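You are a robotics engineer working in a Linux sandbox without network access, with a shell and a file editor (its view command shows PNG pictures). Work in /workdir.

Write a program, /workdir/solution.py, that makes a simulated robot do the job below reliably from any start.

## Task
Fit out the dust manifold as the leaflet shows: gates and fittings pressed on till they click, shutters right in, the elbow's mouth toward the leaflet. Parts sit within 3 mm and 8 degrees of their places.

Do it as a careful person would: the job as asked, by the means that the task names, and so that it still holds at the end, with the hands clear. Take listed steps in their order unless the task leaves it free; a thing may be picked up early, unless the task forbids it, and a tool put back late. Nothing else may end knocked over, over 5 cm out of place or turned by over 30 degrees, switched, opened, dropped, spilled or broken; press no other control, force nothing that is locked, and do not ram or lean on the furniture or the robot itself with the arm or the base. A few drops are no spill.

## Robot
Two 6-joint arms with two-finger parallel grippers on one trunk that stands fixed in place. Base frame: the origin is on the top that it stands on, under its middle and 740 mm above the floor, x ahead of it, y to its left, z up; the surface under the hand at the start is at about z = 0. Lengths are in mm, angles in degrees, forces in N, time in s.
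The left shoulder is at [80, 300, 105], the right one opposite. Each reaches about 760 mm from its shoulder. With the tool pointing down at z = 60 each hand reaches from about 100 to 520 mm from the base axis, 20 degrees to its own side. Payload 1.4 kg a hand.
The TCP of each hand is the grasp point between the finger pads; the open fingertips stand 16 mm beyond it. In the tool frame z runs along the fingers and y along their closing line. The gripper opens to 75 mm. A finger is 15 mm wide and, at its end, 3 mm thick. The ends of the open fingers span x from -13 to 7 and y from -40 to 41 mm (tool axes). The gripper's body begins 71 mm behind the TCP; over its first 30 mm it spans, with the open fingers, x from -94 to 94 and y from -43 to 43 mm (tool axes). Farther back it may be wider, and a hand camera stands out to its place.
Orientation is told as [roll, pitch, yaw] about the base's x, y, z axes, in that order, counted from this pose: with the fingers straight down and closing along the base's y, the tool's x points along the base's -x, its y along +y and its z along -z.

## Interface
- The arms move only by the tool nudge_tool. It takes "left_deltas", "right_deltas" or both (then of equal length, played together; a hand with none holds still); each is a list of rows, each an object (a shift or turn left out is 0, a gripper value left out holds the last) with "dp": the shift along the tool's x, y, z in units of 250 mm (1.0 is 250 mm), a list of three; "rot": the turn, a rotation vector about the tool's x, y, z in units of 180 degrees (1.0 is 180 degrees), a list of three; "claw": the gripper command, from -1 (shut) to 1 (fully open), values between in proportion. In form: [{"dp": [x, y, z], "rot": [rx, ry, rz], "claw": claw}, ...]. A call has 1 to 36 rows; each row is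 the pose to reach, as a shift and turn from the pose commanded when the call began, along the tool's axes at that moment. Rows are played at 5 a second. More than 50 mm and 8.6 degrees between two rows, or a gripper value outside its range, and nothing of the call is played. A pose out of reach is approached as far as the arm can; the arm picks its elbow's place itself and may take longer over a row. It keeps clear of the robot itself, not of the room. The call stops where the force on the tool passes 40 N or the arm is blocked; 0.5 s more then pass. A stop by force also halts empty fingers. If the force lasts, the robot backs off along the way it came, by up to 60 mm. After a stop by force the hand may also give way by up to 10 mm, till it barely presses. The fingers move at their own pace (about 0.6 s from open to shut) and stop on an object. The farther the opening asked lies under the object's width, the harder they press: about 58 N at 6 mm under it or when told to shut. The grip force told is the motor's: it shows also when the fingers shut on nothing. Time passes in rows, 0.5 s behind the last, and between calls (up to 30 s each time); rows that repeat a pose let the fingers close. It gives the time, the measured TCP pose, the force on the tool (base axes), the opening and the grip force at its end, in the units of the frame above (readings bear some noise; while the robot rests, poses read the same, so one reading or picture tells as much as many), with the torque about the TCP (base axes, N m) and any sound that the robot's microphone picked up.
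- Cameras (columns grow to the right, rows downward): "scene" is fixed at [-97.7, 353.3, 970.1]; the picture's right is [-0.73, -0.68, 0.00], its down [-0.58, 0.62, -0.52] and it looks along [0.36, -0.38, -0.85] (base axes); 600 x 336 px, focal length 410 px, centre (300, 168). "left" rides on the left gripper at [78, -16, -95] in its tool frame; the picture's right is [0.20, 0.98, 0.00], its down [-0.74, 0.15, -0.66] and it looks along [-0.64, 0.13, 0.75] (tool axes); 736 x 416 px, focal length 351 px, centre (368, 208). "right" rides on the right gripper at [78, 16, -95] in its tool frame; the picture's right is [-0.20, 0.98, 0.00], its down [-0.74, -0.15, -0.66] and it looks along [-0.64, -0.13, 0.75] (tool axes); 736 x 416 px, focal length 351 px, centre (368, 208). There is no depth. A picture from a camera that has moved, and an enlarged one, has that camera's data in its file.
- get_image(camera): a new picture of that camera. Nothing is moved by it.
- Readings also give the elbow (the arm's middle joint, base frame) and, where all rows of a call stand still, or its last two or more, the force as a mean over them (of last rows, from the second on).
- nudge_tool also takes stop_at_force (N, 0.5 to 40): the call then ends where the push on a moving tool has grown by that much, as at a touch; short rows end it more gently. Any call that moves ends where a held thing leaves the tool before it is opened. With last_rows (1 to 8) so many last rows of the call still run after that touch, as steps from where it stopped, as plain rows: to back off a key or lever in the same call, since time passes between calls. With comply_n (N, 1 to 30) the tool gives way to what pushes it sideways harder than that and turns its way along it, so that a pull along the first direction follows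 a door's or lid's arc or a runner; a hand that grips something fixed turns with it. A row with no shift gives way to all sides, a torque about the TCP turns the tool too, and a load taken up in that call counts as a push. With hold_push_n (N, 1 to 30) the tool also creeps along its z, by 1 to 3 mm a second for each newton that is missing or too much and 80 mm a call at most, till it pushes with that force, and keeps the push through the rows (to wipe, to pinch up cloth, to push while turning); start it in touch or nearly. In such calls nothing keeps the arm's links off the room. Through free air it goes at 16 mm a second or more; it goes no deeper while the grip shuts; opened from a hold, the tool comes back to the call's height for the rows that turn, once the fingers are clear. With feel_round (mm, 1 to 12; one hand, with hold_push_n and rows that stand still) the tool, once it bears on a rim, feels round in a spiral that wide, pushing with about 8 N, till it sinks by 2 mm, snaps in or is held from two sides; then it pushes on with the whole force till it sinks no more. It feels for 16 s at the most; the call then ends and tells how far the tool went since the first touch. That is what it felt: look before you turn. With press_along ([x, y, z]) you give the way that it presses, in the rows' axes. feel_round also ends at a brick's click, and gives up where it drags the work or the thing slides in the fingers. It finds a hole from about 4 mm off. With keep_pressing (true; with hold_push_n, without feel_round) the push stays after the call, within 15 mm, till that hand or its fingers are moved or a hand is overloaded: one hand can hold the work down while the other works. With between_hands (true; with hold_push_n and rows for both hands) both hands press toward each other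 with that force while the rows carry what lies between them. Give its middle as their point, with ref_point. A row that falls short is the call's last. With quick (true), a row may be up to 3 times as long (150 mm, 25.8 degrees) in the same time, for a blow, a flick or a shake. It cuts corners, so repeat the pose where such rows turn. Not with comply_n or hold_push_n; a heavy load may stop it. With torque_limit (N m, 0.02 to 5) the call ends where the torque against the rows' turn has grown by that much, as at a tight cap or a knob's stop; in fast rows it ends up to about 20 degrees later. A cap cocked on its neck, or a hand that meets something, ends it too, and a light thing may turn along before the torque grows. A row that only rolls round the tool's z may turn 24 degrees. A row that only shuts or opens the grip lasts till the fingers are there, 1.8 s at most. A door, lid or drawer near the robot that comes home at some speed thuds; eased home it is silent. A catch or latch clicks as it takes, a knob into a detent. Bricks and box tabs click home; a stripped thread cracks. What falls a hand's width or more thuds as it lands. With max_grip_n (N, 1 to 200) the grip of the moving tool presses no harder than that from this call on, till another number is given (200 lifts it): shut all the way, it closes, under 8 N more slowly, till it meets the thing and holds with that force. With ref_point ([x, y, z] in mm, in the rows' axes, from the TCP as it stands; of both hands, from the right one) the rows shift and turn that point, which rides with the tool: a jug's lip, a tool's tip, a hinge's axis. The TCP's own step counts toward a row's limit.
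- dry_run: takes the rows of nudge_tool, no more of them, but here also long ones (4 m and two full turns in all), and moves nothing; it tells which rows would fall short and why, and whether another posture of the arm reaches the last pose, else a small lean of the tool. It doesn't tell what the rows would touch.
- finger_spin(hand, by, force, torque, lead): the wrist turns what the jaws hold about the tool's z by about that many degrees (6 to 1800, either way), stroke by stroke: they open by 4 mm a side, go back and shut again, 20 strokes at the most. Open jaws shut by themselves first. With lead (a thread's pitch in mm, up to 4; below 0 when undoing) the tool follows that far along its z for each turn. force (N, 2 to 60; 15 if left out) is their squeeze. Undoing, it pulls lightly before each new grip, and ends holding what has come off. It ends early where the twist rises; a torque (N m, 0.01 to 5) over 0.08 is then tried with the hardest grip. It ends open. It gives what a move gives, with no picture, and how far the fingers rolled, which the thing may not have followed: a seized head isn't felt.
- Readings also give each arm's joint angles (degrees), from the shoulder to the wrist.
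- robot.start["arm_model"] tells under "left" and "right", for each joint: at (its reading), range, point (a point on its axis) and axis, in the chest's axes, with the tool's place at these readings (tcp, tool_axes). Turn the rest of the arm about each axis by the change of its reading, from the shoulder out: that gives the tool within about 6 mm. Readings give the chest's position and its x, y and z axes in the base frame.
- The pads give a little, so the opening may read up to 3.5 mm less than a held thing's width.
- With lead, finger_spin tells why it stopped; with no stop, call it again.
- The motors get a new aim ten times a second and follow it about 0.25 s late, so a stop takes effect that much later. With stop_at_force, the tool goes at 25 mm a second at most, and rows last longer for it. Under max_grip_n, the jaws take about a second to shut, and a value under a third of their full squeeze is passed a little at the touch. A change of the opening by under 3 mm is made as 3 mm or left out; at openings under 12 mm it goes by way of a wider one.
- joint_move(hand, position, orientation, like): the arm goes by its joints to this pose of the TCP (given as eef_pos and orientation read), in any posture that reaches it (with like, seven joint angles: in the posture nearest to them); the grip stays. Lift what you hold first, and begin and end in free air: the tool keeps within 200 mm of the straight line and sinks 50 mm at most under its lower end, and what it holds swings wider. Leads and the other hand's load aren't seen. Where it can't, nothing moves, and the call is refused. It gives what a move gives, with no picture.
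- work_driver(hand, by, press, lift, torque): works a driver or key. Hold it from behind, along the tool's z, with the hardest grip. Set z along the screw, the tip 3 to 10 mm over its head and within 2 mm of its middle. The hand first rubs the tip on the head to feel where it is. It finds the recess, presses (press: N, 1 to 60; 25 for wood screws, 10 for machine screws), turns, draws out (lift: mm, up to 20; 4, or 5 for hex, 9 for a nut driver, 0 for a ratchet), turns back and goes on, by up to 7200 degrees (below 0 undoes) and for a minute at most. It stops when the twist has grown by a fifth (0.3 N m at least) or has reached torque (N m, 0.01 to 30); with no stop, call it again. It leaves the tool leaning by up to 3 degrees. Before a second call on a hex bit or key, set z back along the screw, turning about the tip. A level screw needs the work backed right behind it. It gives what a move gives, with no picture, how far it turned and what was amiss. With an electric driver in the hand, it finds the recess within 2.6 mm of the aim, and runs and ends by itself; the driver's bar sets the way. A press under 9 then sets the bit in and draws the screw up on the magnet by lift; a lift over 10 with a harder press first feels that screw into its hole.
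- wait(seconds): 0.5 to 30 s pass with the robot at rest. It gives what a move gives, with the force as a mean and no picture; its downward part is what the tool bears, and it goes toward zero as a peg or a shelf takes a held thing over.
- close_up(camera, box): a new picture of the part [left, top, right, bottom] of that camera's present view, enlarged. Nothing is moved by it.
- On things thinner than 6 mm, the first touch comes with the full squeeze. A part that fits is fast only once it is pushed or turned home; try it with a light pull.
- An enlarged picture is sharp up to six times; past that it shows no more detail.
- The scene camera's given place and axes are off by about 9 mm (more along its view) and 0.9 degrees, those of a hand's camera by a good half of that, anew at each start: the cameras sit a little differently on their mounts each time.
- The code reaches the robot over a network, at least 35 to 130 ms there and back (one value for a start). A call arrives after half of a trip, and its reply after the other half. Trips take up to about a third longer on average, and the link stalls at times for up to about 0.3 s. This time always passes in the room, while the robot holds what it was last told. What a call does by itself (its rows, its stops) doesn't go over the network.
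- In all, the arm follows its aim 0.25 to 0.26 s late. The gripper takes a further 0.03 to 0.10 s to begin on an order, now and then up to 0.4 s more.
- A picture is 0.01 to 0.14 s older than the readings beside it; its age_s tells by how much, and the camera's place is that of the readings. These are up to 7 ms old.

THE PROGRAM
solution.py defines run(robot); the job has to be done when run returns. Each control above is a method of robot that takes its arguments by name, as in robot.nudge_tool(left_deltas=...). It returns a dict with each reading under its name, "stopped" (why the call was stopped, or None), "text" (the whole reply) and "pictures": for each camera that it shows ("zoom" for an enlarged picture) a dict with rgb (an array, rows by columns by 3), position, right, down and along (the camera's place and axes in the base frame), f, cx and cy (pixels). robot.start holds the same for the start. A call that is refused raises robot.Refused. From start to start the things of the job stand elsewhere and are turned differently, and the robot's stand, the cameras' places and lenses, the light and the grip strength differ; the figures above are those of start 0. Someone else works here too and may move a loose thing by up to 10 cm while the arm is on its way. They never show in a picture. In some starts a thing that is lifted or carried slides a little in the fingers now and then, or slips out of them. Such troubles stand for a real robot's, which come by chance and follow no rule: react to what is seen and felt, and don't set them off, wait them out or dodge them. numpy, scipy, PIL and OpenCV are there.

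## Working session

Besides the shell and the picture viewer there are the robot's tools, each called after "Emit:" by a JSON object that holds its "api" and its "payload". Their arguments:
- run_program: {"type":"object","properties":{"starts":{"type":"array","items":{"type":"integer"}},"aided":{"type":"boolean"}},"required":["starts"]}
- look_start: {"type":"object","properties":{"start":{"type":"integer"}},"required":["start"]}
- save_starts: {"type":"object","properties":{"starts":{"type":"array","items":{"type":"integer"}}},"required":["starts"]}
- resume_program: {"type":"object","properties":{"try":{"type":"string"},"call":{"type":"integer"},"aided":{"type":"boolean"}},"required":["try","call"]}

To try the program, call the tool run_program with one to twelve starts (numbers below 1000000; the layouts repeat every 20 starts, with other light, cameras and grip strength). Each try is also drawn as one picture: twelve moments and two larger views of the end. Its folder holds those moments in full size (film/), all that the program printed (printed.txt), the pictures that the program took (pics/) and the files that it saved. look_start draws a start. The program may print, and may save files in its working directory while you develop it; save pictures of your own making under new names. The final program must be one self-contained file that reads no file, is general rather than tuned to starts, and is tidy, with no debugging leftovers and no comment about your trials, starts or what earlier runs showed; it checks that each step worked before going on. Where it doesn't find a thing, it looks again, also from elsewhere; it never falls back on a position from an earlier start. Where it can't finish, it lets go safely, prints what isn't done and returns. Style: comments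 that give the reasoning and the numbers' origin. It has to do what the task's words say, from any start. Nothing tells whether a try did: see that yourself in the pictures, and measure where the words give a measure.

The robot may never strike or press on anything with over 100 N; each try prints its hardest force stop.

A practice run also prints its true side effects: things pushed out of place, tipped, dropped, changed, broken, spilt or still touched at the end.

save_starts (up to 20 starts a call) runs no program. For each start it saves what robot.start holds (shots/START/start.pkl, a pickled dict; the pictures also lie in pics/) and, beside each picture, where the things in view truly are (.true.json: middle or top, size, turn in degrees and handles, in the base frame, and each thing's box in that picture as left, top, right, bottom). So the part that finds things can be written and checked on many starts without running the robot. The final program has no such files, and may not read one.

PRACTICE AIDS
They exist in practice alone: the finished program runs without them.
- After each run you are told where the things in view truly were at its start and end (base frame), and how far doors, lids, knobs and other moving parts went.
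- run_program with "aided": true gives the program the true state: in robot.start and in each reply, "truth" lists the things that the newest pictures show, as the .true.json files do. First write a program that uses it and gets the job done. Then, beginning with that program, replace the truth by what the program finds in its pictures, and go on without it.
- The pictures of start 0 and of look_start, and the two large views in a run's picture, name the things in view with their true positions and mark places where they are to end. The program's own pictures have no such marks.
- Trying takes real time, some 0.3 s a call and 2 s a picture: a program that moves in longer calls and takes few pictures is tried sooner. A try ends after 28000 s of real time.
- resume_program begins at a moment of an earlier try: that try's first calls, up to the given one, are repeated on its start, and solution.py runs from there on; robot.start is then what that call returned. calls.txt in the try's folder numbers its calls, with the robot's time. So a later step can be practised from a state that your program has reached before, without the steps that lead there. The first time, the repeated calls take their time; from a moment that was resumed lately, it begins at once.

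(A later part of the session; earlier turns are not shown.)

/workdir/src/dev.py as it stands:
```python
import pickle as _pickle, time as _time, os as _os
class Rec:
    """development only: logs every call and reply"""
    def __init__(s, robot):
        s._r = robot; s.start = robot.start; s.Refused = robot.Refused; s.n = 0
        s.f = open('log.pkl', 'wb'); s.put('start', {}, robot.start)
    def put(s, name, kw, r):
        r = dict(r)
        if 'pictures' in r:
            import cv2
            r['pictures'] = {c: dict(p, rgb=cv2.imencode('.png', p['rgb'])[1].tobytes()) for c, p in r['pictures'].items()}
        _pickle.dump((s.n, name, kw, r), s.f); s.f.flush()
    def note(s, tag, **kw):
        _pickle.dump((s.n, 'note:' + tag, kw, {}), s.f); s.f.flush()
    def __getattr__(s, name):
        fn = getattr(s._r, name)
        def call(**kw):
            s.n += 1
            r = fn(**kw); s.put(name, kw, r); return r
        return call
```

```bash
cd /workdir && cat s/60_table.py s/70_scout.py
```

```text
# ---------------------------------------------------------------------------------------------
# What stands on the table, and ways for the arms past it.

HOME = np.array([25.0, -15, 85, 75, 0, 0])      # high and drawn in, the hand over the table's near corner
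TRUNK = [drum(60, 0, 80), box(-260, 30, -35, 35, 0, 800)]
MANIFOLD = [box(-42, 42, -185, 185, 0, DECK), box(-58.4, 58.4, -185, 185, 0, 10), box(-26, 26, -230, -185, 0, DECK)]
LEAFLET = [box(-3, 150, -214, 214, -80, 310)]
ANY_LEAFLET = placed(shift(72, 0, 0) @ ry(30), [box(0, 130, -285, 285, -60, 335)])      # until it is found
# Round the manifold's part of the bench: the wall, and other people's work to the right and to the left.
SURROUNDINGS = [box(300, 400, -1200, 1200, 0, 900), box(-240, 110, -1200, -495, 0, 22), box(-330, 300, -1200, -665, 0, 300),
                box(-330, 300, 630, 1200, 0, 30), box(-330, 300, 820, 1200, 0, 300)]
UNSEEN = [box(430, 900, -520, 400, 0, 290), box(0, 900, -700, 700, 0, 70)]         # until the manifold is found
CRUISE, BERTH = 65.0, 18.0                      # least height and clearance on the way from place to place


class Part:
    """A part of the job. Loose, it has a pose, or None while that isn't known; fitted, it has a seat on the manifold."""

    def __init__(self, kind, colour, ports):
        self.kind, self.colour, self.ports = kind, colour, ports        # the ports that it may go to
        self.move = self.seat = self.pose = self.last_place = None      # the move is the one that fitted it
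        self.failed = []                                                # grips that didn't come off
        self.forget()

    @property
    def fitted(self):
        return self.seat is not None

    @property
    def port(self):
        return self.move.port if self.fitted else None

    def forget(self):
        if self.pose is not None:
            self.last_place = apply(self.pose, self.kind.mesh.middle)
        self.pose, self.merit = None, 0.0           # the merit tells how well the pictures bear out the pose
        self.facing_known = self.kind.name != 'gate'

    def __str__(self):
        return f'{self.colour} {self.kind.name}'


class Table:
    def __init__(self, arms, calibration, parts):
        self.arms, self.calibration, self.parts = arms, calibration, parts
        self.leaflet, self.random = ANY_LEAFLET, np.random.default_rng(0)

    @property
    def manifold(self):
        return self.calibration.manifold

    def other(self, arm):
        return self.arms[arm is self.arms[0]]

    def pose_of(self, part):
        return self.manifold @ part.seat if part.fitted else part.pose

    def at_port(self, colour):
        return [part for part in self.parts if part.port == colour]

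    def loose(self):
        return [part for part in self.parts if not part.fitted and all(arm.part is not part for arm in self.arms)]

    def standing(self, without=()):
        there = [part for part in self.parts if part.fitted] + [part for part in self.loose() if part.pose is not None]
        return [part for part in there if part not in without]

    def fixtures(self):
        if not self.calibration.sightings:
            return TRUNK + UNSEEN
        collars = [solid for colour in PORTS for solid in placed(port(colour), [drum(24.7, 0, RING)])]
        return TRUNK + placed(self.manifold, MANIFOLD + collars + self.leaflet + SURROUNDINGS)

    def part_solids(self, without=()):
        return [solid for part in self.standing(without) for solid in placed(self.pose_of(part), part.kind.solids)]

    def solids(self, arm, without=(), parked=False):
        """All that this arm could meet; parked tells that the other arm will have gone home by then."""
        other = self.other(arm)
        near, far = arm_solids(other.side, home(other) if parked else other.q)
        return self.fixtures() + near + far + self.part_solids(without)

    def gaps(self, arm, qs, hand, solids, floor=0.0):
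        """At each of these joint angles, how far the arm and the balls on its hand stay from everything."""
        qs = np.atleast_2d(qs)
        riding = carried(tool_pose(arm.side, qs), hand)
        balls = np.concatenate([riding, arm_balls(arm.side, qs)], axis=1)
        own = [clearance(arm_solids(arm.side, q)[0], r).min() for q, r in zip(qs, riding)]
        balls[..., 3] += max(0, 24 - 8 * self.calibration.count(arm))       # uncalibrated, it may be centimetres off
        return np.min([clearance(solids, balls).min(1), (balls[..., 2] - balls[..., 3]).min(1) - floor, own], axis=0)

    def route(self, arm, goal, berth):
        """Joint angles to pass on the way to goal: up, across and down again. None if there is no way."""
        hand, solids, start = hand_balls(arm), self.solids(arm), arm.q

        def clear(a, b, least=berth, floor=CRUISE - BERTH):
            return self.gaps(arm, spaced(arm.side, a, b, 14), hand, solids, floor).min() >= least

        def ways_up(q):
            # Turning the shoulder alone lifts the hand nearly straight, and never runs the wrist into its stop.
            least = min(self.gaps(arm, q, hand, solids)[0], 8) - 1.5
            radius = max(norm(tool_pose(arm.side, q)[:2, 3] - (60, 300 * arm.side)), 200)
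            ups = [q - (0, np.degrees(rise / radius), 0, 0, 0, 0) for rise in (0, 35, 70, 110, 170)]
            others = [q + self.random.normal((0, -6, -10, 0, 0, 0), (6, 8, 10, 12, 8, 8)) for _ in range(30)]
            usable = (up for up in ups + others if arm.margin(up) > -2 and clear(up, up) and clear(q, up, least, 0))
            return list(itertools.islice(usable, 4))

        if norm(between(arm.tool, tool_pose(arm.side, goal))[:3]) < 60 and np.abs(goal - start).max() < 25:
            if clear(start, goal, min(self.gaps(arm, [start, goal], hand, solids).min(), 8) - 1.5, 0):
                return [goal]
        leaving, arriving = ways_up(start), ways_up(goal)
        pairs = sorted(((i + j, i, j) for i in range(len(leaving)) for j in range(len(arriving))))
        for _, i, j in pairs:
            if clear(leaving[i], arriving[j]):
                return [leaving[i], arriving[j], goal]
        for _ in range(40 if pairs else 0):
            a, b = leaving[self.random.integers(len(leaving))], arriving[self.random.integers(len(arriving))]
            via = (a + b) / 2 + self.random.normal((0, -15, -5, 0, 0, 0), (15, 15, 20, 20, 20, 20))
            if arm.margin(via) > 3 and clear(a, via) and clear(via, b):
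                return [a, via, b, goal]
        return None

    def go(self, arm, goal):
        """Move there if there is a way; the narrower, the slower. The arm halts at bends, for its lag would cut them."""
        for berth in (BERTH, BERTH / 2):
            route = self.route(arm, goal, berth)
            for q in route or []:
                if norm((q - arm.q) * LEVER) > 4:
                    arm.follow([q], 30 * berth / BERTH, learn=False)
            if route:
                return True
        return False

    def lookouts(self, arm, targets, distances, steepest=90, flattest=45, count=2500):
        """Joint angles, drawn at random, that turn the camera to one of the targets from a safe place."""
        def draw(low, high):
            return self.random.uniform(low, high, count)
        at = targets[self.random.integers(len(targets), size=count)]
        # The gripper fills the picture's lower middle, so the target is put 12 degrees over the centre.
        camera = (shift(*at.T) @ rz(draw(-180, 180)) @ ry(90 - draw(flattest, steepest)) @ rx(180) @ rz(draw(-180, 180))
                  @ shift(0, 0, -draw(*distances)) @ rx(-12))
        tools = camera @ inv(arm.mount)
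        qs = joint_angles(arm.side, tools)
        inside = (np.abs(tools[:, 1, 3]) < 580) & (tools[:, 0, 3] > 90) & (tools[:, 2, 3] > CRUISE + 25)
        return qs[inside & (arm.margin(qs) > 4) & (np.abs(qs[:, 4]) < 60)]

    def in_sight(self, arm, qs, points, reach=0.0, solids=None):
        """Which points the camera would show from each of qs, with reach mm of the table round them."""
        cameras = tool_pose(arm.side, qs) @ arm.mount
        lens, seen = arm.lens_now(), True
        for step in [(0, 0, 0)] + [(reach, 0, 0), (-reach, 0, 0), (0, reach, 0), (0, -reach, 0)] * (reach > 0):
            c = apply(inv(cameras), points + step)
            seen = seen & (c[..., 2] > 60) & lens.shows(lens.pixels(c))
        if solids is not None:
            for row, q, camera in zip(seen, qs, cameras):
                row[row] = ~screened(solids + arm_solids(arm.side, q)[0], camera[:3, 3], points[row])
        return seen


def home(arm):
    return HOME * (arm.side, 1, 1, 1, 1, 1)


def hand_balls(arm):
    balls = gripper_balls(arm.side, arm.opening)
    return balls if arm.part is None else np.r_[balls, carried(arm.grip, arm.part.kind.balls)]


# ---------------------------------------------------------------------------------------------
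# Looking round: first for the manifold, which also calibrates the arms, then for the parts.

LEAST_MERIT, SURE_MERIT = 0.4, 0.62     # wood and shadows reach about 0.4, parts in plain view 0.6 to 1.2


def grid(x0, x1, y0, y1, step, z=0.0):
    return lattice(np.arange(x0, x1 + 1, step), np.arange(y0, y1 + 1, step), z)


class Scout(Table):
    def __init__(self, arms, parts):
        super().__init__(arms, Calibration(arms), parts)
        self.mesh, self.sightings = manifold_mesh(), []

    def go_home(self, arm):
        if norm((arm.q - home(arm)) * LEVER) > 40 and not self.go(arm, home(arm)):
            raise Setback(f'the {arm.name} arm finds no way home')

    def go_to_best(self, arm, qs, merits):
        """Move to the best of these joint angles that is clear of everything and has a way to it."""
        self.go_home(self.other(arm))
        hand, solids = hand_balls(arm), self.solids(arm)
        order = [i for i in np.argsort(-merits)[:60] if merits[i] > 0]
        roomy = (qs[i] for i in order if self.gaps(arm, qs[i], hand, solids, CRUISE - BERTH)[0] > BERTH + 12)
        return any(self.go(arm, q) for q in itertools.islice(roomy, 6))

    def calibrate(self):
        """Show the manifold to each camera from several postures, as unlike each other as can be."""
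        places = grid(380, 470, -300, 150, 45)          # where it may stand: ahead, within both arms' reach
        rows = (places[:, None] + COLLARS).reshape(-1, 3)
        untried = np.ones(len(places))
        for arm in self.arms * 6:
            qs = self.lookouts(arm, places, (360, 520), flattest=40)
            whole = self.covers(arm, qs, rows, farthest=580).reshape(len(qs), -1, 4).all(2)
            if self.go_to_best(arm, qs, whole @ untried) and self.sight_manifold(arm):
                break
            untried[self.covers(arm, arm.q[None], rows, farthest=580).reshape(-1, 4).all(1)] *= 0.1
        else:
            raise Hopeless('the manifold was not found')
        for arm in self.arms:
            tried = [s[1] for s in self.calibration.sightings if self.arms[s[0]] is arm] or [home(arm)]
            while self.calibration.count(arm) < 5 and len(tried) < 12:
                collars = apply(self.manifold, COLLARS)
                qs = self.lookouts(arm, collars[1:3], (230, 440), flattest=38, count=5000)
                qs = qs[self.in_sight(arm, qs, collars, 45, placed(self.manifold, self.leaflet)).all(1)]
                unlike = norm((qs[:, None] - np.array(tried)) * (1, 1, 1, 1, 1, 0.5)).min(1)
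                far = norm((tool_pose(arm.side, qs) @ arm.mount)[:, :3, 3] - collars.mean(0))
                if self.go_to_best(arm, qs, unlike / far):
                    self.sight_manifold(arm)
                tried.append(arm.q)
            if self.calibration.count(arm) < 3:
                raise Hopeless(f'the {arm.name} camera could not be calibrated')
        self.leaflet = placed(find_leaflet(self.sightings), LEAFLET)

    def sight_manifold(self, arm):
        fit = find_manifold(arm.look(), self.mesh)
        if fit and fit.score > 0.33:
            self.calibration.add(arm, fit)
            self.sightings.append(fit)
            return True
        return False

    def search(self, parts):
        """Look over the table for these parts, first where they were last, till they are found or all has been seen."""
        cells = apply(self.manifold, grid(-480, 240, -480, 560, 40, 15.0))
        cells = cells[clearance(self.fixed_ground(), np.c_[cells, np.zeros(len(cells))]) > 20]
        worth = np.ones(len(cells))
        for part in parts:
            if part.last_place is not None:
                worth += 40 * np.exp(-(norm((cells - part.last_place)[:, :2]) / 110) ** 2)
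        for _ in range(16):
            if all(part.merit > SURE_MERIT for part in parts) or worth.sum() < 4:
                break
            offers = []
            for arm in self.arms:
                qs = self.lookouts(arm, cells[self.random.choice(len(cells), 300, p=worth / worth.sum())], (280, 430), flattest=55)
                qs = qs[np.argsort(-(self.covers(arm, qs, cells) @ worth))[:60]]
                merits = self.covers(arm, qs, cells, self.solids(arm, self.loose(), parked=True)) @ worth
                offers.append((merits.max(initial=0) * (1 if norm(arm.q - home(arm)) < 10 else 1.5), arm, qs, merits))
            _, arm, qs, merits = max(offers, key=lambda offer: offer[0])
            if self.go_to_best(arm, qs, merits):
                self.notice(arm, arm.look())
                shown = self.covers(arm, arm.q[None], cells, self.solids(arm, self.loose()))[0]
                worth[shown] = np.maximum(worth[shown] / 5 - 1, 0)

    def fixed_ground(self):
        feet = [solid for arm in self.arms for solid in arm_solids(arm.side, home(arm))[0][:2]]
        return self.fixtures() + feet

    def covers(self, arm, qs, cells, solids=None, farthest=520):
        """Which cells the camera would show whole, from near enough and steeply enough to tell the parts."""
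        sight = (tool_pose(arm.side, qs) @ arm.mount)[:, None, :3, 3] - cells
        return self.in_sight(arm, qs, cells, 40, solids) & (norm(sight) < farthest) & (sight[..., 2] > 0.6 * norm(sight))

    def sight_parts(self, arm, view):
        """The loose parts that a picture shows, as (kind, colour, fit), the surest first."""
        loose, eye = self.loose(), view.pose[:3, 3]
        uv = np.dstack(np.meshgrid(*(np.arange(2.0, size, 4) for size in view.size)))
        ground = view.on_level(uv.reshape(-1, 2), 10).reshape(uv.shape[:2] + (3,))
        free = view.shows(uv) & (norm(ground - eye) < 640) & (eye[2] > 0.3 * norm(ground - eye))
        free[free] = ~screened(self.solids(arm, loose) + arm_solids(arm.side, arm.q)[0], eye, ground[free])
        if free.sum() < 400:
            return []
        tints, found = Tints(view, uv[free]), []
        free = cv2.resize(free.astype(np.uint8), view.size.tolist(), interpolation=cv2.INTER_NEAREST) & (view.blind == 0)
        for colour, kind in {part.colour: part.kind for part in loose}.items():
            evidence = (2 * tints.masks[colour].astype(np.float32) - 1) * free
            for seed in seeds(view, evidence > 0):
                fit = identify(view, tints, evidence, seed, kind, colour)
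                if fit and fit.merit > LEAST_MERIT:
                    found.append((kind, colour, fit))
        kept = []
        for kind, colour, fit in sorted(found, key=lambda sight: -sight[2].merit):
            if all(norm(apply(fit.pose, kind.mesh.middle) - apply(f.pose, k.mesh.middle)) > 38 for k, _, f in kept):
                kept.append((kind, colour, fit))
        return kept

    def notice(self, arm, view):
        """Bring the loose parts' poses up to date with a picture. Tells which parts it showed."""
        seen, strangers = [], []
        for kind, colour, fit in self.sight_parts(arm, view):
            same = [part for part in self.loose() if part.colour == colour and part not in seen and part.pose is not None
                    and norm(between(part.pose, fit.pose, kind.mesh.middle)[:3]) < 30]
            if same:
                self.revise(same[0], fit)
                seen.append(same[0])
            else:
                strangers.append((colour, fit))
        for part in self.standing(seen):
            middle = apply(self.pose_of(part), part.kind.mesh.middle)
            if not part.fitted and self.covers(arm, arm.q[None], middle[None], self.solids(arm, [part]))[0, 0]:
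                part.merit /= 2
                if part.merit < 0.25:
                    part.forget()
        for colour, fit in strangers:
            part = min((part for part in self.loose() if part.colour == colour and part not in seen),
                       key=lambda part: part.merit, default=None)
            if part and fit.merit > part.merit:
                part.forget()
                self.revise(part, fit)
                seen.append(part)
        return seen

    def revise(self, part, fit):
        """Take over a new fit of a part, unless it is a poor one that disagrees with a better."""
        pose = fit.pose
        if part.kind.name == 'gate' and part.pose is not None:
            pose = min(pose @ rz(np.array(SQUARE)), key=lambda P: norm(rotvec(P @ inv(part.pose))))
        alike = part.pose is not None and is_alike(part.kind, pose, part.pose, 15, 15)
        if alike or fit.merit > min(part.merit, SURE_MERIT):
            if not alike:
                part.forget()
            part.pose, part.merit = pose if part.facing_known else fit.pose, max(part.merit, fit.merit)

    def visit(self, point, without, merit, *ranges):
        """Bring whichever camera can get the better view to look at a point; merit rates the camera's places. Gives the arm."""
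        offers = []
        for arm in self.arms:
            qs = self.lookouts(arm, point[None], *ranges, count=6000)
            qs = qs[self.in_sight(arm, qs, point[None], 45, self.solids(arm, without, parked=True))[:, 0]]
            merits = merit((tool_pose(arm.side, qs) @ arm.mount)[:, :3, 3])
            offers.append((merits.max(initial=0) + 0.1 * (norm(arm.q - home(arm)) > 10), arm, qs, merits))
        return next((arm for _, arm, qs, merits in sorted(offers, key=lambda offer: -offer[0]) if self.go_to_best(arm, qs, merits)), None)

    def inspect(self, part):
        """Look at a gate's sides, low and close, till one of them shows the slot."""
        for quarter in (0, 0, 90, 0, 90):
            def squarely(eyes):
                eyes = apply(inv(part.pose @ rz(quarter)), eyes) - (0, 0, SLOT)
                return np.abs(unit(eyes)[:, 0]) - norm(eyes) / 1000
            arm = self.visit(apply(part.pose, part.kind.mesh.middle), [part], squarely, (170, 420), 55, 22)
            if arm:
                self.notice(arm, arm.look())
                if part.pose is None:
                    raise Setback(f'the {part} is not where it was')
                self.find_slot(part, arm.look(apply(part.pose, part.kind.mesh.middle), 50))
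            if part.facing_known:
                return
        part.forget()
        raise Setback(f'the slot of the {part} cannot be made out')

    def find_slot(self, part, view):
        """Set a gate's pose so that its slot is at -x. That is one of its two shorter sides; the other is plain."""
        fits = [best_fit(view, part.kind.mesh, part.pose @ rz(a), (4, 4, 3, 1, 1, 5), (2, 1.3, 0.9, 0.6, 0.4), hops=1) for a in (0, 90)]
        pose = max(fits, key=lambda fit: fit.outline).pose
        if apply(inv(pose), view.pose[:3, 3])[0] > 0:
            pose = pose @ rz(180)
        lines = slot_lines(view, pose)
        dbg('slot', part, [round(f.outline, 2) for f in fits], lines, view.n)
        if lines is not None and max(fit.outline for fit in fits) > POOR:
            part.pose, part.facing_known = pose if lines > 0.11 else pose @ rz(180), True
```

```bash
cd /workdir && cat s/80_plan.py s/90_run.py d/dev.py d/full.py
```

```text
# ---------------------------------------------------------------------------------------------
# Planning the grips. Few parts lie so that one arm can take them straight to their place: most are
# first put down nearer, turned or stood up, and gripped anew, by either arm.

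BACK, HOVER = 55.0, 32.0        # mm from which the fingers come at a part, and a part comes at its place
SHUTTER_IN = shift(-49.5, 0, SLOT - 2)          # a shutter's seat in its gate, as the leaflet's top view has it
SHUTTER_WAY = 56.5                              # from its tip at the slot's mouth to its seat


class Move:
    """One grip: the arm takes the part with it to the target, which is a port's seat or a pose on the table."""

    def __init__(self, part, arm, choice, target, upright, port_colour, cost):
        self.part, self.arm, self.choice, self.target, self.port, self.cost = part, arm, choice, target, port_colour, cost
        i = choice % len(part.kind.grip)
        self.grip, self.width = part.kind.grip[i], part.kind.width[i]
        self.release = target @ part.kind.tipped[i] if upright else target


class Planner(Scout):
    def gate_at(self, colour):
        return next(part for part in self.parts if part.kind.name == 'gate' and part.colour == colour)

    def seat_for(self, part, colour):
        """Where a part belongs at this port, in the manifold's frame."""
        gate = port(colour) @ shift(0, 0, RING - GATE_BODY[0])
        if part.kind.name == 'gate':
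            return gate
        return self.gate_at(colour).seat @ SHUTTER_IN if part.kind.name == 'shutter' else gate @ shift(0, 0, GATE_BODY[1])

    def goals(self, part):
        taken = [other.port for other in self.parts if other.kind is part.kind]
        turns = range(-90, 91, 15) if part.kind.is_round else [0]
        return [(colour, self.manifold @ self.seat_for(part, colour) @ rz(a)) for colour in part.ports if colour not in taken
                for a in turns]

    def free_places(self, part, count=450):
        """Places on the open table in front of the manifold, drawn at random and turned at random."""
        x, y, yaw = self.random.uniform((-330, -400, -180), (-115, 480, 180), (6 * count, 3)).T
        places = self.manifold @ shift(x, y, 0) @ rz(yaw)
        room = clearance(self.fixed_ground() + self.part_solids([part]), np.c_[places[:, :3, 3] + (0, 0, 15), np.full(len(x), 45)])
        return places[(room > 22) & (places[:, 0, 3] > 150)][:count]

    def strain(self, arm, tools):
        """A cost for each tool pose: small in an easy posture, growing near the joints' stops, infinite beyond."""
        q = joint_angles(arm.side, tools)
        margin = arm.margin(q)
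        twisted = np.maximum(np.abs(q[..., 4]) - 35, 0) / 30 + np.maximum(np.abs(q[..., 5]) - 85, 0) / 40
        stretched = np.maximum(52 - q[..., 2], 0) / 14
        return np.where(margin > 3, 2.5 / np.maximum(margin - 1, 2) + twisted ** 2 + stretched ** 2, np.inf)

    def grip_costs(self, poses, grips, allowed, leaving):
        """For each pose, arm and grip, the cost of the worst posture at the grip and at the ends of its straight ways."""
        costs = np.full((len(poses), 2, len(grips)), np.inf)
        for k, (arm, allowed) in enumerate(zip(self.arms, np.broadcast_to(allowed, (2, len(grips))))):
            tools = poses[:, None] @ grips[allowed]
            cost = self.strain(arm, tools)
            i, j = np.nonzero(np.isfinite(cost))
            for end in (tools[i, j] @ shift(0, 0, -BACK), shift(*leaving) @ tools[i, j]):
                cost[i, j] = np.maximum(cost[i, j], self.strain(arm, end))
            costs[:, k, allowed] = cost + 1
        return costs.reshape(len(poses), 2 * len(grips))

    def room_for(self, arm, tool, width, leaving, without):
        """The least clearance while the open hand comes at a grip, and while it takes the part away."""
        tools = np.r_[tool @ shift(0, 0, -np.array([0, 12, 30, BACK])), shift(*np.outer(leaving, (0.5, 1))) @ tool]
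        qs, hand, other = joint_angles(arm.side, tools), gripper_balls(arm.side, opening_for(width)), self.other(arm)
        # The robot keeps clear of itself by its readings, and gives the other arm's shoulder 10 mm more.
        as_read = carried(tool_pose(arm.side, qs - arm.offset), hand)
        allowed = clearance(arm_solids(other.side, home(other) - other.offset)[0][-1:], as_read).min() - 10
        return min(allowed, self.gaps(arm, qs, hand, self.solids(arm, without, parked=True), floor=-60).min())

    def parking_place(self, arm):
        """A free place where the arm can put its load down again as it lay, however it has slid in the fingers."""
        part, grip = arm.part, inv(arm.grip)
        places = self.free_places(part) @ part.kind.rests[part.kind.rest_of(part.pose)]
        costs = self.grip_costs(places, grip[None], True, HOVER * UP)[:, self.arms.index(arm)]
        costs += norm(places[:, :3, 3] - arm.tool[:3, 3]) / 300
        for i in np.argsort(costs)[:30]:
            if np.isfinite(costs[i]) and self.room_for(arm, places[i] @ grip, arm.opening, HOVER * UP, [part]) > 8:
                return places[i]
        raise Setback(f'no place is found to put the {part} down')

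    def plan(self, part):
        """The first move of the cheapest series of up to four grips that takes a part to its place, or None."""
        kind, goals, rest = part.kind, self.goals(part), part.kind.rest_of(part.pose)
        count, up = len(kind.grip), HOVER * UP
        out = -(SHUTTER_WAY + 15) * self.manifold[:3, 0] if kind.name == 'shutter' else up
        # The nodes are where it lies, places to put it down upright or as it lies, and its seats.
        groups = [(part.pose[None], kind.grip, kind.over_table[rest], up),
                  (self.free_places(part) @ kind.rests[0], kind.tipped @ kind.grip, kind.over_table[0], up),
                  (self.free_places(part)[:999 * rest] @ kind.rests[rest], kind.grip, kind.over_table[rest], up),
                  (np.array([pose for _, pose in goals]), kind.grip, kind.fits, out)]
        poses, costs = np.concatenate([g[0] for g in groups]), np.concatenate([self.grip_costs(*g) for g in groups])
        group = np.repeat(np.arange(4), [len(g[0]) for g in groups])
        upright, seats = (group == 1) | ((group == 0) & (rest == 0)), np.flatnonzero(group == 3)
        no_taking = np.where((upright[:, None] & np.tile(kind.sideways, 2)) | (group == 3)[:, None], np.inf, 3 * np.tile(kind.scraping, 2))
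        # With a lean of 24 degrees the camera sees the joint best; with more, a hard press swings the part in the pads.
        swinging = np.maximum(kind.lean - 26, 0) / 9 * (kind.name != 'shutter')
        costs[seats] += np.tile(((kind.lean - 24) / 20) ** 2 + swinging ** 2, 2)
        for failed in part.failed:
            costs[0, failed] += 3
        checked = set()
        for _ in range(600):
            # onward[n][node, grip]: the cost from putting the part there with that grip, with n more grips to come.
            taking, onward = costs + no_taking, [np.where((group == 3)[:, None], costs, np.inf)]
            for _ in range(3):
                further = (taking + onward[-1].min(0)).min(1, keepdims=True)
                further[0] = np.inf
                onward.append(costs + further)
            totals = [(taking[0] + each.min(0)).min() for each in onward]
            if not np.isfinite(min(totals)):
                return None
            node, series = 0, []
            for each in onward[int(np.argmin(totals))::-1]:
                grip = int(np.argmin(taking[node] + each.min(0)))
                series += [(node, grip), (int(np.argmin(each[:, grip])), grip)]
                node = series[-1][0]
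            colour = goals[node - seats[0]][0]
            # Clearance is slow to reckon, so it is added only to the grips that come up as the best.
            fresh = [step for step in series if step not in checked]
            if not fresh:
                node, grip = series[1]
                return Move(part, self.arms[grip // count], grip, poses[node], group[node] == 1,
                            colour if group[node] == 3 else None, min(totals))
            for node, grip in fresh:
                checked.add((node, grip))
                _, grips, _, leaving = groups[group[node]]
                without = [part] + self.at_port(colour) * int(group[node] == 3)
                room = self.room_for(self.arms[grip // count], poses[node] @ grips[grip % count], kind.width[grip % count], leaving, without)
                costs[node, grip] += np.inf if room < 2.5 else max(0, (5 if group[node] == 3 else 12) - room) / 5
                if room < 2.5:
                    break
        return None


def make_stages(kinds):
    """The leaflet's steps, in their order: the gates, the shutters, and the fittings on the gates."""
    fittings = ('elbow', 'black'), ('reducer', 'grey'), ('cuff', 'orange'), ('cap', 'white')
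    return [[Part(kinds['gate'], colour, [colour]) for colour in PORTS],
            [Part(kinds['shutter'], 'steel', PORTS) for _ in PORTS],
            [Part(kinds[name], colour, [where]) for (name, colour), where in zip(fittings, PORTS)]]


# ---------------------------------------------------------------------------------------------
# The job.

MOST_STEPS, MOST_SETBACKS = 90, 20      # it takes some 35 steps; the rest is room for setbacks
RIGHT_IN = 1.5                          # mm that a shutter may seem short: half of what the task allows


def advance(worker, todo):
    """Take one step toward fitting these parts: find what is missing, then look for a gate's slot or make the cheapest move."""
    missing = [part for part in worker.loose() if part.pose is None]
    if missing:
        worker.search(missing)
    known = [part for part in todo if part.pose is not None]
    for part in known:
        if not part.facing_known:
            return worker.inspect(part)
    move = min(filter(None, map(worker.plan, known)), key=lambda move: move.cost, default=None)
    if move is None:
        for part in known:
            part.forget()
        raise Setback('no way is found to take the ' + ' or the '.join(map(str, todo)))
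    try:
        worker.carry_out(move)
    except Setback:
        move.part.failed.append(move.choice)
        raise


def work(worker, stages, unchecked):
    """Do the stages in their order. unchecked lists the shutters to look at before the last stage, and again after it."""
    setbacks = 0
    for _ in range(MOST_STEPS):
        try:
            for arm in worker.arms:
                worker.recover(arm)
            checkpoint(worker, 'step')
            gates, shutters, fittings = ([part for part in stage if not part.fitted] for stage in stages)
            if worker.leaflet is ANY_LEAFLET:
                worker.calibrate()
            elif gates or shutters or (fittings and len(unchecked) <= len(PORTS)):
                advance(worker, gates or shutters or fittings)
            elif unchecked:
                shutter = next(part for part in stages[1] if part.port == unchecked[0])
                short = worker.review(shutter)
                if short > RIGHT_IN:
                    worker.push_home(shutter, short)
                else:
                    unchecked.pop(0)
            else:
                return
        except Setback as setback:
            print(f'Setback: {setback}.')
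            dbg(f'[{worker.arms[0].robot.n}] SETBACK', setback)
            setbacks += 1
            if setbacks > MOST_SETBACKS:
                raise Hopeless('there were too many setbacks')


def stand_down(worker):
    """Put down whatever is held, and take both hands clear of the work."""
    for arm in worker.arms:
        for _ in range(3):
            try:
                worker.recover(arm)
                worker.go_home(arm)
                break
            except Setback as setback:
                print(f'Setback: {setback}.')


def run(robot):
    arms, stages = [Arm(robot, name) for name in ('left', 'right')], make_stages(make_kinds())
    worker, unchecked = Worker(arms, sum(stages, [])), list(PORTS * 2)
    try:
        for arm in arms:
            arm.wake(home(arm))
        work(worker, stages, unchecked)
    except (Hopeless, Setback) as trouble:
        print(f'Giving up: {trouble}.')
    stand_down(worker)
    undone = [f'the {part} is not fitted' for part in worker.parts if not part.fitted]
    undone += [f'the shutter at the {colour} port was not seen to be right in' for colour in PORTS if colour in unchecked]
    print('Not done: ' + '; '.join(undone) + '.' if undone else 'The manifold is fitted out.')
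import pickle as _pickle, time as _time
np.set_printoptions(precision=2, suppress=True, linewidth=170)
class Rec:
    def __init__(s, robot):
        s._r = robot; s.start = robot.start; s.Refused = robot.Refused; s.n = 0; s.truth = robot.start.get('truth'); s.t = 0
        s.f = open('log.pkl', 'wb'); s.put('start', {}, robot.start)
    def put(s, name, kw, r):
        r = dict(r); r.pop('text', None) if name != 'dry_run' and not r.get('stopped') else None
        if 'pictures' in r:
            r['pictures'] = {c: dict(p, rgb=cv2.imencode('.png', p['rgb'])[1].tobytes()) for c, p in r['pictures'].items()}
        _pickle.dump((s.n, name, kw, r), s.f); s.f.flush()
    def note(s, tag, **kw):
        _pickle.dump((s.n, 'note:' + tag, kw, {}), s.f); s.f.flush()
    def __getattr__(s, name):
        fn = getattr(s._r, name)
        def call(**kw):
            s.n += 1
            r = fn(**kw); s.put(name, kw, r)
            s.truth = r.get('truth', s.truth); s.t = r.get('time_s', s.t)
            for k, v in r.items():
                if ('heard' in k and v != 'snap'): print(f'  [{s.n}] {k}: {v}')
            return r
        return call
_dbg = open('debug.txt', 'w')
def dbg(*a): print(*a, file=_dbg, flush=True)
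def euler(T): return np.r_[T[:3, 3], Rotation.from_matrix(T[:3, :3]).as_euler('xyz', degrees=True)]
_look = Arm.look
def _look2(self, at=None, reach=0):
    v = _look(self, at, reach); v.n = self.robot.n
    self.robot.note('look', arm=self.name, camera=v.pose, tool=self.tool, opening=self.opening, bare=self.bare, offset=self.offset, grip=self.grip, part=str(self.part))
    return v
Arm.look = _look2
_add = Calibration.add
def _add2(self, arm, fit):
    before = between(fit.pose, self.manifold, (0, 0, DECK)) if self.sightings else 0
    _add(self, arm, fit)
    P = arm.tool @ arm.mount @ inv(fit.view.pose) @ fit.pose
    dbg(f'[{arm.robot.n}] sight {arm.name} {fit.score:.2f} q', np.round(arm.q), 'miss', before, '->', between(P, self.manifold, (0, 0, DECK)))
    arm.robot.note('calib', values=self.values.copy(), mounts=self.mounts, manifold=self.manifold)
Calibration.add = _add2
_play = Arm.play
def _play2(self, aims, opening=None):
    q0 = self.bare
    try: _play(self, aims, opening)
    finally:
        self.robot.note('play', arm=self.name, aim=np.array(aims[-1]), lag=self.lag, bare=self.bare, q0=q0, rows=len(aims), force=self.force)
        if np.abs(self.lag).max() > 3 and self.part is None: dbg(f'  [{self.robot.n}] big lag', self.lag, 'at', self.aim)
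Arm.play = _play2
def state_of(S):
    return dict(n=S.arms[0].robot.n, values=S.calibration.values.copy(), mounts=S.calibration.mounts, sightings=list(S.calibration.sightings), leaflet=S.leaflet,
                arms=[{k: _pickle.loads(_pickle.dumps(v)) for k, v in vars(a).items() if k not in ('robot', 'part', 'lens')} | dict(held=a.part and S.parts.index(a.part), f=a.lens.f) for a in S.arms],
                parts=[{k: v for k, v in vars(p).items() if k not in ('kind', 'move')} | dict(move=p.move and dict(vars(p.move), part=None, arm=S.arms.index(p.move.arm))) for p in S.parts], random=S.random.bit_generator.state)
def checkpoint(S, tag):
    dbg(f'[{S.arms[0].robot.n}] checkpoint', tag)
    S.arms[0].robot.note('checkpoint', label=tag, state=state_of(S))
def show(view, tag, items):
    _robot.note('show', view=view.n, label=tag, poses=[(getattr(m, 'name', None), P) for m, P in items], camera=view.pose)
def named(W):
    for p in W.parts: p.kind.mesh.name = p.kind.name
    W.collar.name, W.mesh.name = 'collar', 'manifold'
def resumed(robot, blob):
    import base64, zlib
    st = _pickle.loads(zlib.decompress(base64.b64decode(blob))); robot.n = st['n']; arms = []
    stages = make_stages(make_kinds()); parts = sum(stages, [])
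    for s in st['arms']:
        a = Arm.__new__(Arm); vars(a).update(s); a.robot = robot; a.part = None if s['held'] is None else parts[s['held']]
        a.lens = View(dict(f=s['f'], cx=368, cy=208, rgb=np.zeros((416, 736, 3), np.uint8)), np.eye(4)); arms.append(a)
    W = Worker(arms, parts)
    for p, s in zip(parts, st['parts']):
        vars(p).update(s)
        if p.move: m = Move.__new__(Move); vars(m).update(p.move, part=p, arm=arms[p.move['arm']]); p.move = m
    W.calibration.values, W.calibration.mounts, W.calibration.sightings, W.leaflet = st['values'], st['mounts'], st['sightings'], st['leaflet']
    W.random.bit_generator.state = st['random']
    vars(W).update(st.get('extra', {}))
    return W, stages
_run = run
def run(robot):
    global _robot, MOST_STEPS
    _robot = robot = Rec(robot); t0 = _time.time()
    if 'BLOB' in globals():
        W, stages = resumed(robot, BLOB); named(W); MOST_STEPS = MOVES
        work(W, stages, list(PORTS * 2)); stand_down(W)
        print('done', [str(p) for p in W.parts if not p.fitted])
    else:
        _run(robot)
    print(robot.n, robot.t, round(_time.time() - t0), round(_time.process_time()))
_winit = Worker.__init__
def _winit2(self, *a): _winit(self, *a); named(self)
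Worker.__init__ = _winit2
_cal = Worker.calibrate
def _cal2(self): _cal(self); _robot.note('search')
Worker.calibrate = _cal2
```

```bash
cd /workdir && cat s/85_work.py
```

```text
# ---------------------------------------------------------------------------------------------
# Taking parts, putting them down, and fitting them.

PUSHES = (12, 19, 25, 31, 36, 41)               # N; a push fit takes up to 25, and the joints' friction some 10 more
SLIDES = (1.5, 3, 4.5)                          # N; a shutter runs lightly, and a harder push levers its gate off
# Between the pads a part can slide along the tool's x and z and turn about its y; little else.
GRIP_DOUBT = (2.5, 1, 2.5, 1.5, 3, 1.5)
GRIP_SHIFTS = lattice(range(-10, 11), 0, range(-5, 15))
GRIP_TURNS = shift(0, 0, 8) @ ry(np.arange(-42, 43, 2)) @ shift(0, 0, -8)
SEAT_DOUBT, SEAT_SHIFTS = (3, 3, 3, 0.3, 0.3, 1), lattice(*[np.arange(-9, 9.1, 1.2)] * 3)


class Worker(Planner):
    def __init__(self, arms, parts):
        super().__init__(arms, parts)
        self.collar = Mesh(collar_skin())

    def reach(self, arm, tool):
        q = joint_angles(arm.side, tool)
        if arm.margin(q) < 0 or self.gaps(arm, q, hand_balls(arm), self.solids(arm))[0] < -1 or not self.go(arm, q):
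            raise Setback(f'the {arm.name} arm finds no way')

    def refind(self, arm, part, doubt):
        """Fit a loose part anew from close by. The arm may be a centimetre off there, and the part may have been moved."""
        view, mesh = arm.look(), part.kind.mesh
        steps = [between(part.pose, fit.pose, mesh.middle)[:3] for _, colour, fit in self.sight_parts(arm, view) if colour == part.colour]
        guesses = [part.pose] + [shift(*step) @ part.pose for step in steps if norm(step) < 25]
        fits = [best_fit(view, mesh, guess, (doubt, doubt, doubt, 1.5, 1.5, doubt), (doubt / 2,) + FINE) for guess in guesses]
        fits.append(close_fit(view, mesh, part.pose, (3, 3, 3, 1.5, 1.5, 3), (), lattice(*[np.linspace(-2, 2, 21) * doubt] * 3)))
        fit = max(fits, key=lambda f: f.support)
        dbg(f'[{view.n}] refind {part}', between(part.pose, fit.pose, part.kind.mesh.middle), f'{fit.outline:.2f} {fit.score:.2f} {fit.count}', [round(f.support) for f in fits])
        show(view, 'refind', [(part.kind.mesh, fit.pose)])
        if fit.quality < POOR:
            part.forget()
            self.notice(arm, view)
            raise Setback(f'the {part} is not where it was')
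        part.pose = fit.pose

    def pick(self, move):
        arm, part = move.arm, move.part
        self.go_home(self.other(arm))
        arm.set_opening(opening_for(move.width))
        self.reach(arm, part.pose @ move.grip @ shift(0, 0, -BACK))
        self.refind(arm, part, 8)
        arm.way_out = -BACK * arm.tool[:3, 2]
        arm.glide(part.pose @ move.grip @ shift(0, 0, -14), pace=5)
        self.refind(arm, part, 3)
        tool = part.pose @ move.grip
        arm.settle(tool, -12 * tool[:3, 2], 1.6, tries=3)
        arm.part, arm.grip, arm.way_out = part, inv(arm.tool) @ part.pose, HOVER * UP
        arm.set_opening(0)
        dbg('  width', arm.opening, move.width, 'grip off', between(arm.grip, inv(move.grip), part.kind.mesh.middle))
        if not -5 < arm.opening - move.width < 3:
            self.let_go(arm, max(move.width, arm.opening))
            part.forget()
            raise Setback(f'the fingers missed the {part}')
        arm.grip = shift(0, -apply(arm.grip, apply(move.grip, (0, 0, 8)))[1], 0) @ arm.grip
        arm.glide(shift(0, 0, HOVER) @ arm.tool, learn=False)
        arm.way_out = None
        self.measure_grip(arm)

    def measure_grip(self, arm, view=None, others=()):
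        """Find the held part's pose in the hand, for it may have slid. The fit is made in the tool's frame."""
        mesh, tool = arm.part.kind.mesh, arm.tool
        if arm.opening < EMPTY:
            raise Setback(f'the {arm.part} has slipped out of the fingers')
        view = copy.copy(view or arm.look(apply(tool @ arm.grip, mesh.middle), 60))
        view.pose = arm.mount
        fit = close_fit(view, mesh, arm.grip, GRIP_DOUBT, [(m, inv(tool) @ pose) for m, pose in others], GRIP_SHIFTS, GRIP_TURNS)
        dbg(f'[{view.n}] in hand', between(arm.grip, fit.pose, mesh.middle), f'{fit.outline:.2f} {fit.score:.2f} {fit.count} {fit.support:.0f}', arm.opening)
        show(view, 'hand', [(mesh, tool @ fit.pose)] + list(others))
        if fit.quality < POOR:
            raise Setback(f'the {arm.part} cannot be made out in the hand')
        arm.grip = fit.pose

    def let_go(self, arm, width):
        arm.relax()
        arm.set_opening(opening_for(width))
        arm.part, arm.way_out = None, -BACK * arm.tool[:3, 2]
        self.withdraw(arm)

    def withdraw(self, arm):
        """Take the way out; where that leaves the arm's reach or meets something, go part of it and rise."""
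        hand, solids = gripper_balls(arm.side, arm.opening), self.solids(arm, self.parts)
        least = min(self.gaps(arm, arm.q, hand, solids)[0], 3) - 1
        for share, rise in ((1, 0), (0.7, 0), (0.7, 20), (0.4, 0), (0.4, 30), (0, 40), (0, 20)):
            steps = np.outer((0.25, 0.5, 0.75, 1), share * arm.way_out + rise * UP)
            qs = joint_angles(arm.side, shift(*steps.T) @ arm.tool)
            if arm.margin(qs).min() > -1 and self.gaps(arm, qs, hand, solids).min() > least:
                arm.follow(list(qs), pace=15, learn=False)
                break
        arm.way_out = None

    def put_down(self, arm, release, target):
        """Lower the held part by feel till the table takes it, for the table's height is known only to a centimetre."""
        part = arm.part
        self.reach(arm, shift(0, 0, HOVER) @ release @ inv(arm.grip))
        tool, arm.way_out = release @ inv(arm.grip), HOVER * UP
        arm.glide(shift(0, 0, 14) @ tool, pace=5)
        for height in (4, -3, -9, -15, -21):
            arm.glide(shift(0, 0, height) @ tool, pace=3, learn=False)
            if arm.tool[2, 3] - tool[2, 3] > height + 4.5:
                break
        dbg('  put down', height, between(tool, arm.tool), 'lag', arm.lag, arm.force)
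        part.pose = shift(*(arm.tool - tool)[:3, 3]) @ target
        self.let_go(arm, arm.opening)
        self.refind(arm, part, 8)

    def set_aside(self, move):
        arm = move.arm
        self.reach(arm, shift(0, 0, HOVER) @ move.release @ inv(arm.grip))
        self.measure_grip(arm)
        if self.strain(arm, move.release @ inv(arm.grip)) > self.strain(arm, move.release @ move.grip) + 3:
            raise Setback(f'the {move.part} has slid too far in the fingers')
        self.put_down(arm, move.release, move.target)

    def sight_joint(self, move, seat, spot):
        """Measure the held part and its seat in one picture of a spot in the seat's frame. Gives the seat's pose."""
        arm, part, gate = move.arm, move.part, self.gate_at(move.port)
        mesh, host = (self.collar, port(move.port)) if part is gate else (gate.kind.mesh, gate.seat)
        inside = inv(self.manifold @ host) @ move.target
        view, host = arm.look(apply(seat, spot), 60), seat @ inv(inside)
        self.measure_grip(arm, view, [(mesh, host)])
        fit = close_fit(view, mesh, host, SEAT_DOUBT, [(part.kind.mesh, arm.tool @ arm.grip)], SEAT_SHIFTS)
        dbg(f'[{view.n}] host', between(host, fit.pose), f'{fit.outline:.2f} {fit.score:.2f} {fit.count}')
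        show(view, 'joint', [(mesh, fit.pose), (part.kind.mesh, arm.tool @ arm.grip)])
        if fit.quality < POOR or norm(between(fit.pose @ inside, move.target)[:3]) > 16:
            raise Setback(f'the seat of the {part} cannot be made out')
        dbg('   part from seat', euler(inv(fit.pose @ inside) @ arm.tool @ arm.grip))
        return fit.pose @ inside

    def lead_in(self, move, out, depth, tip, enough, beyond, force):
        """Start the held part into its seat, by enough mm at least. Gives the seat's pose.

        In the part's frame, it comes from the side out, and its tip has to go in by depth. It is
        sent beyond mm past the mouth; if it sticks there, it is swayed under that light force.
        """
        arm, seat, spot = move.arm, move.target, np.add(tip, (depth + 8) * out)

        def tool(short):
            return seat @ shift(*(short * out)) @ inv(arm.grip)

        def off():
            return between(np.eye(4), inv(seat) @ arm.tool @ arm.grip, tip)

        def entered():
            dbg('  entered', off(), 'F', arm.force, 'lag', arm.lag)
            return off()[:3] @ out < depth - enough and norm(np.cross(off()[:3], out)) < 3.2

        self.reach(arm, tool(depth + 20))
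        seat = self.sight_joint(move, seat, spot)
        if self.room_for(arm, tool(0), move.width, (depth + 15) * seat[:3, :3] @ out, self.at_port(move.port)) < 0:
            raise Setback(f'the {move.part} has slid too far in the fingers')
        arm.glide(tool(depth + 10), pace=3)
        for _ in range(7):
            back = 12 * seat[:3, :3] @ out
            arm.settle(tool(depth + 4.5), back, 0.9, apply(arm.grip, tip))
            seat = self.sight_joint(move, seat, spot)
            if norm(np.cross(off()[:3], out)) < 1.6 and norm(off()[3:]) < 3.5:
                arm.way_out = (depth + 12) * unit(back)
                arm.run_up(tool(depth), back, beyond)
                if not entered():
                    arm.press(tool(depth - 6), -force * unit(back), sway=1.5)
                if entered():
                    return seat
        raise Setback(f'the {move.part} does not go into its seat')

    def press_on(self, move):
        arm, part = move.arm, move.part
        depth = GATE_BODY[0] if part.kind.name == 'gate' else GATE_TOP - GATE_BODY[1]
        seat = self.lead_in(move, UP, depth, (0, 0, 0), enough=5, beyond=14, force=5)
        for force in PUSHES:
            arm.press(seat @ inv(arm.grip), -force * UP)
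            dbg('  pressed', force, euler(inv(seat) @ arm.tool @ arm.grip), 'F', arm.force, 'lag', arm.lag, arm.sounds)
            if 'snap' in arm.sounds:
                return
            if force > PUSHES[0] and (inv(seat) @ arm.tool @ arm.grip)[2, 3] > 8:
                break
        raise Setback(f'the {part} did not click')

    def slide_in(self, move):
        """Push a shutter home in short stages, so that the push stays light where it jams."""
        arm = move.arm
        seat = self.lead_in(move, np.array([-1.0, 0, 0]), SHUTTER_WAY, (76, 0, 2), enough=8, beyond=9, force=2.5)
        for short in (30, 15, 0):
            for force in SLIDES:
                arm.press(seat @ shift(-short, 0, 0) @ inv(arm.grip), force * seat[:3, 0])
                dbg('  pushed', short, force, euler(inv(seat) @ arm.tool @ arm.grip), 'F', arm.force, 'lag', arm.lag, arm.sounds)
                lag = -(inv(seat) @ arm.tool @ arm.grip)[0, 3] - short
                if lag < 4:
                    break
            if short and lag > 8:
                raise Setback('a shutter jams')

    def carry_out(self, move):
        arm, part = move.arm, move.part
        dbg(f'== {move.part} {move.arm.name} lean {move.part.kind.lean[move.choice % len(move.part.kind.grip)]} width {move.width} to', move.port, euler(move.target))
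        self.pick(move)
        if move.port is None:
            return self.set_aside(move)
        arm.sounds = ''
        try:
            self.slide_in(move) if part.kind.name == 'shutter' else self.press_on(move)
            part.move, part.seat = move, self.seat_for(part, move.port)
            self.let_go(arm, move.width)
        finally:
            # What pops has been pulled off. It is taken up and pressed on anew, and that seats what is under it too.
            clicked = [other for other in self.at_port(move.port) if other.kind.name != 'shutter']
            if 'pop' in arm.sounds and clicked:
                self.unseat(clicked[-1])

    def unseat(self, part):
        print(f'The {part} has come off.')
        part.pose, part.seat = self.pose_of(part), None

    def review(self, shutter):
        """Look down on a shutter in its gate. Tells by how many mm it is short of right in."""
        gate, seat = self.gate_at(shutter.port), self.pose_of(shutter)
        handle, there = apply(seat, (12, 0, 12)), self.at_port(shutter.port)
        eye = handle + (-90, 0, 190)
        arm = self.visit(handle, [gate, shutter], lambda eyes: 1 - norm(eyes - eye) / 400, (170, 330), 85, 45)
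        if arm is None:
            raise Setback('no way is found to look at the shutters')
        view = arm.look(handle + (10, 0, 0), 62)
        others = [(part.kind.mesh, self.pose_of(part)) for part in there if part is not gate]
        host = close_fit(view, gate.kind.mesh, self.pose_of(gate), SEAT_DOUBT, others, SEAT_SHIFTS)
        seat, others = host.pose @ SHUTTER_IN, [(gate.kind.mesh, host.pose)]
        fit = close_fit(view, shutter.kind.mesh, seat, (3, 0.5, 0.3, 0.3, 0.3, 0.7), others, np.outer(np.arange(-45, 1), seat[:3, 0]))
        dbg(f'[{view.n}] review', shutter.port, between(self.pose_of(gate), host.pose), f'{host.quality:.2f}', euler(inv(seat) @ fit.pose), f'{fit.quality:.2f}')
        show(view, 'review', [(gate.kind.mesh, host.pose), (shutter.kind.mesh, fit.pose)])
        if min(host.quality, fit.quality) < POOR:
            raise Setback(f'the shutter in the {gate} cannot be made out')
        return -(inv(seat) @ fit.pose)[0, 3]

    def push_home(self, shutter, short):
        """Push a shutter in with the shut fingers, held as for gripping it but behind its handle."""
        arm, seat = shutter.move.arm, self.pose_of(shutter)
        behind, touching = (seat @ shift(-back, 0, 0) @ shutter.move.grip for back in (short + 28, 14))
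        self.go_home(self.other(arm))
        arm.set_opening(SHUT)
        self.reach(arm, shift(0, 0, 25) @ behind)
        arm.way_out = -25 * seat[:3, 0] + 15 * UP
        arm.glide(behind, pace=5)
        arm.press(touching, SLIDES[1] * seat[:3, 0])
        arm.relax()
        self.withdraw(arm)

    def recover(self, arm):
        """Get an arm free, empty and under exact command, wherever a setback left it."""
        if arm.aim is None:
            outward = unit((arm.tool[:3, 3] - (60, 300 * arm.side, 0)) * (1, 1, 0))
            arm.shove(25 * UP + 8 * outward if arm.way_out is None else arm.way_out)
            arm.way_out = None
        elif arm.way_out is not None:
            arm.relax()
            self.withdraw(arm)
        if arm.adrift and not arm.anchor(arm.q) and arm.aim is None:
            raise Setback(f'the {arm.name} arm is stuck')
        part = arm.part
        if part is not None and arm.opening < EMPTY:
            part.pose, arm.part = arm.tool @ arm.grip, None
            part.forget()
        elif part is not None:
            place = self.parking_place(arm)
            self.put_down(arm, place, place)
```

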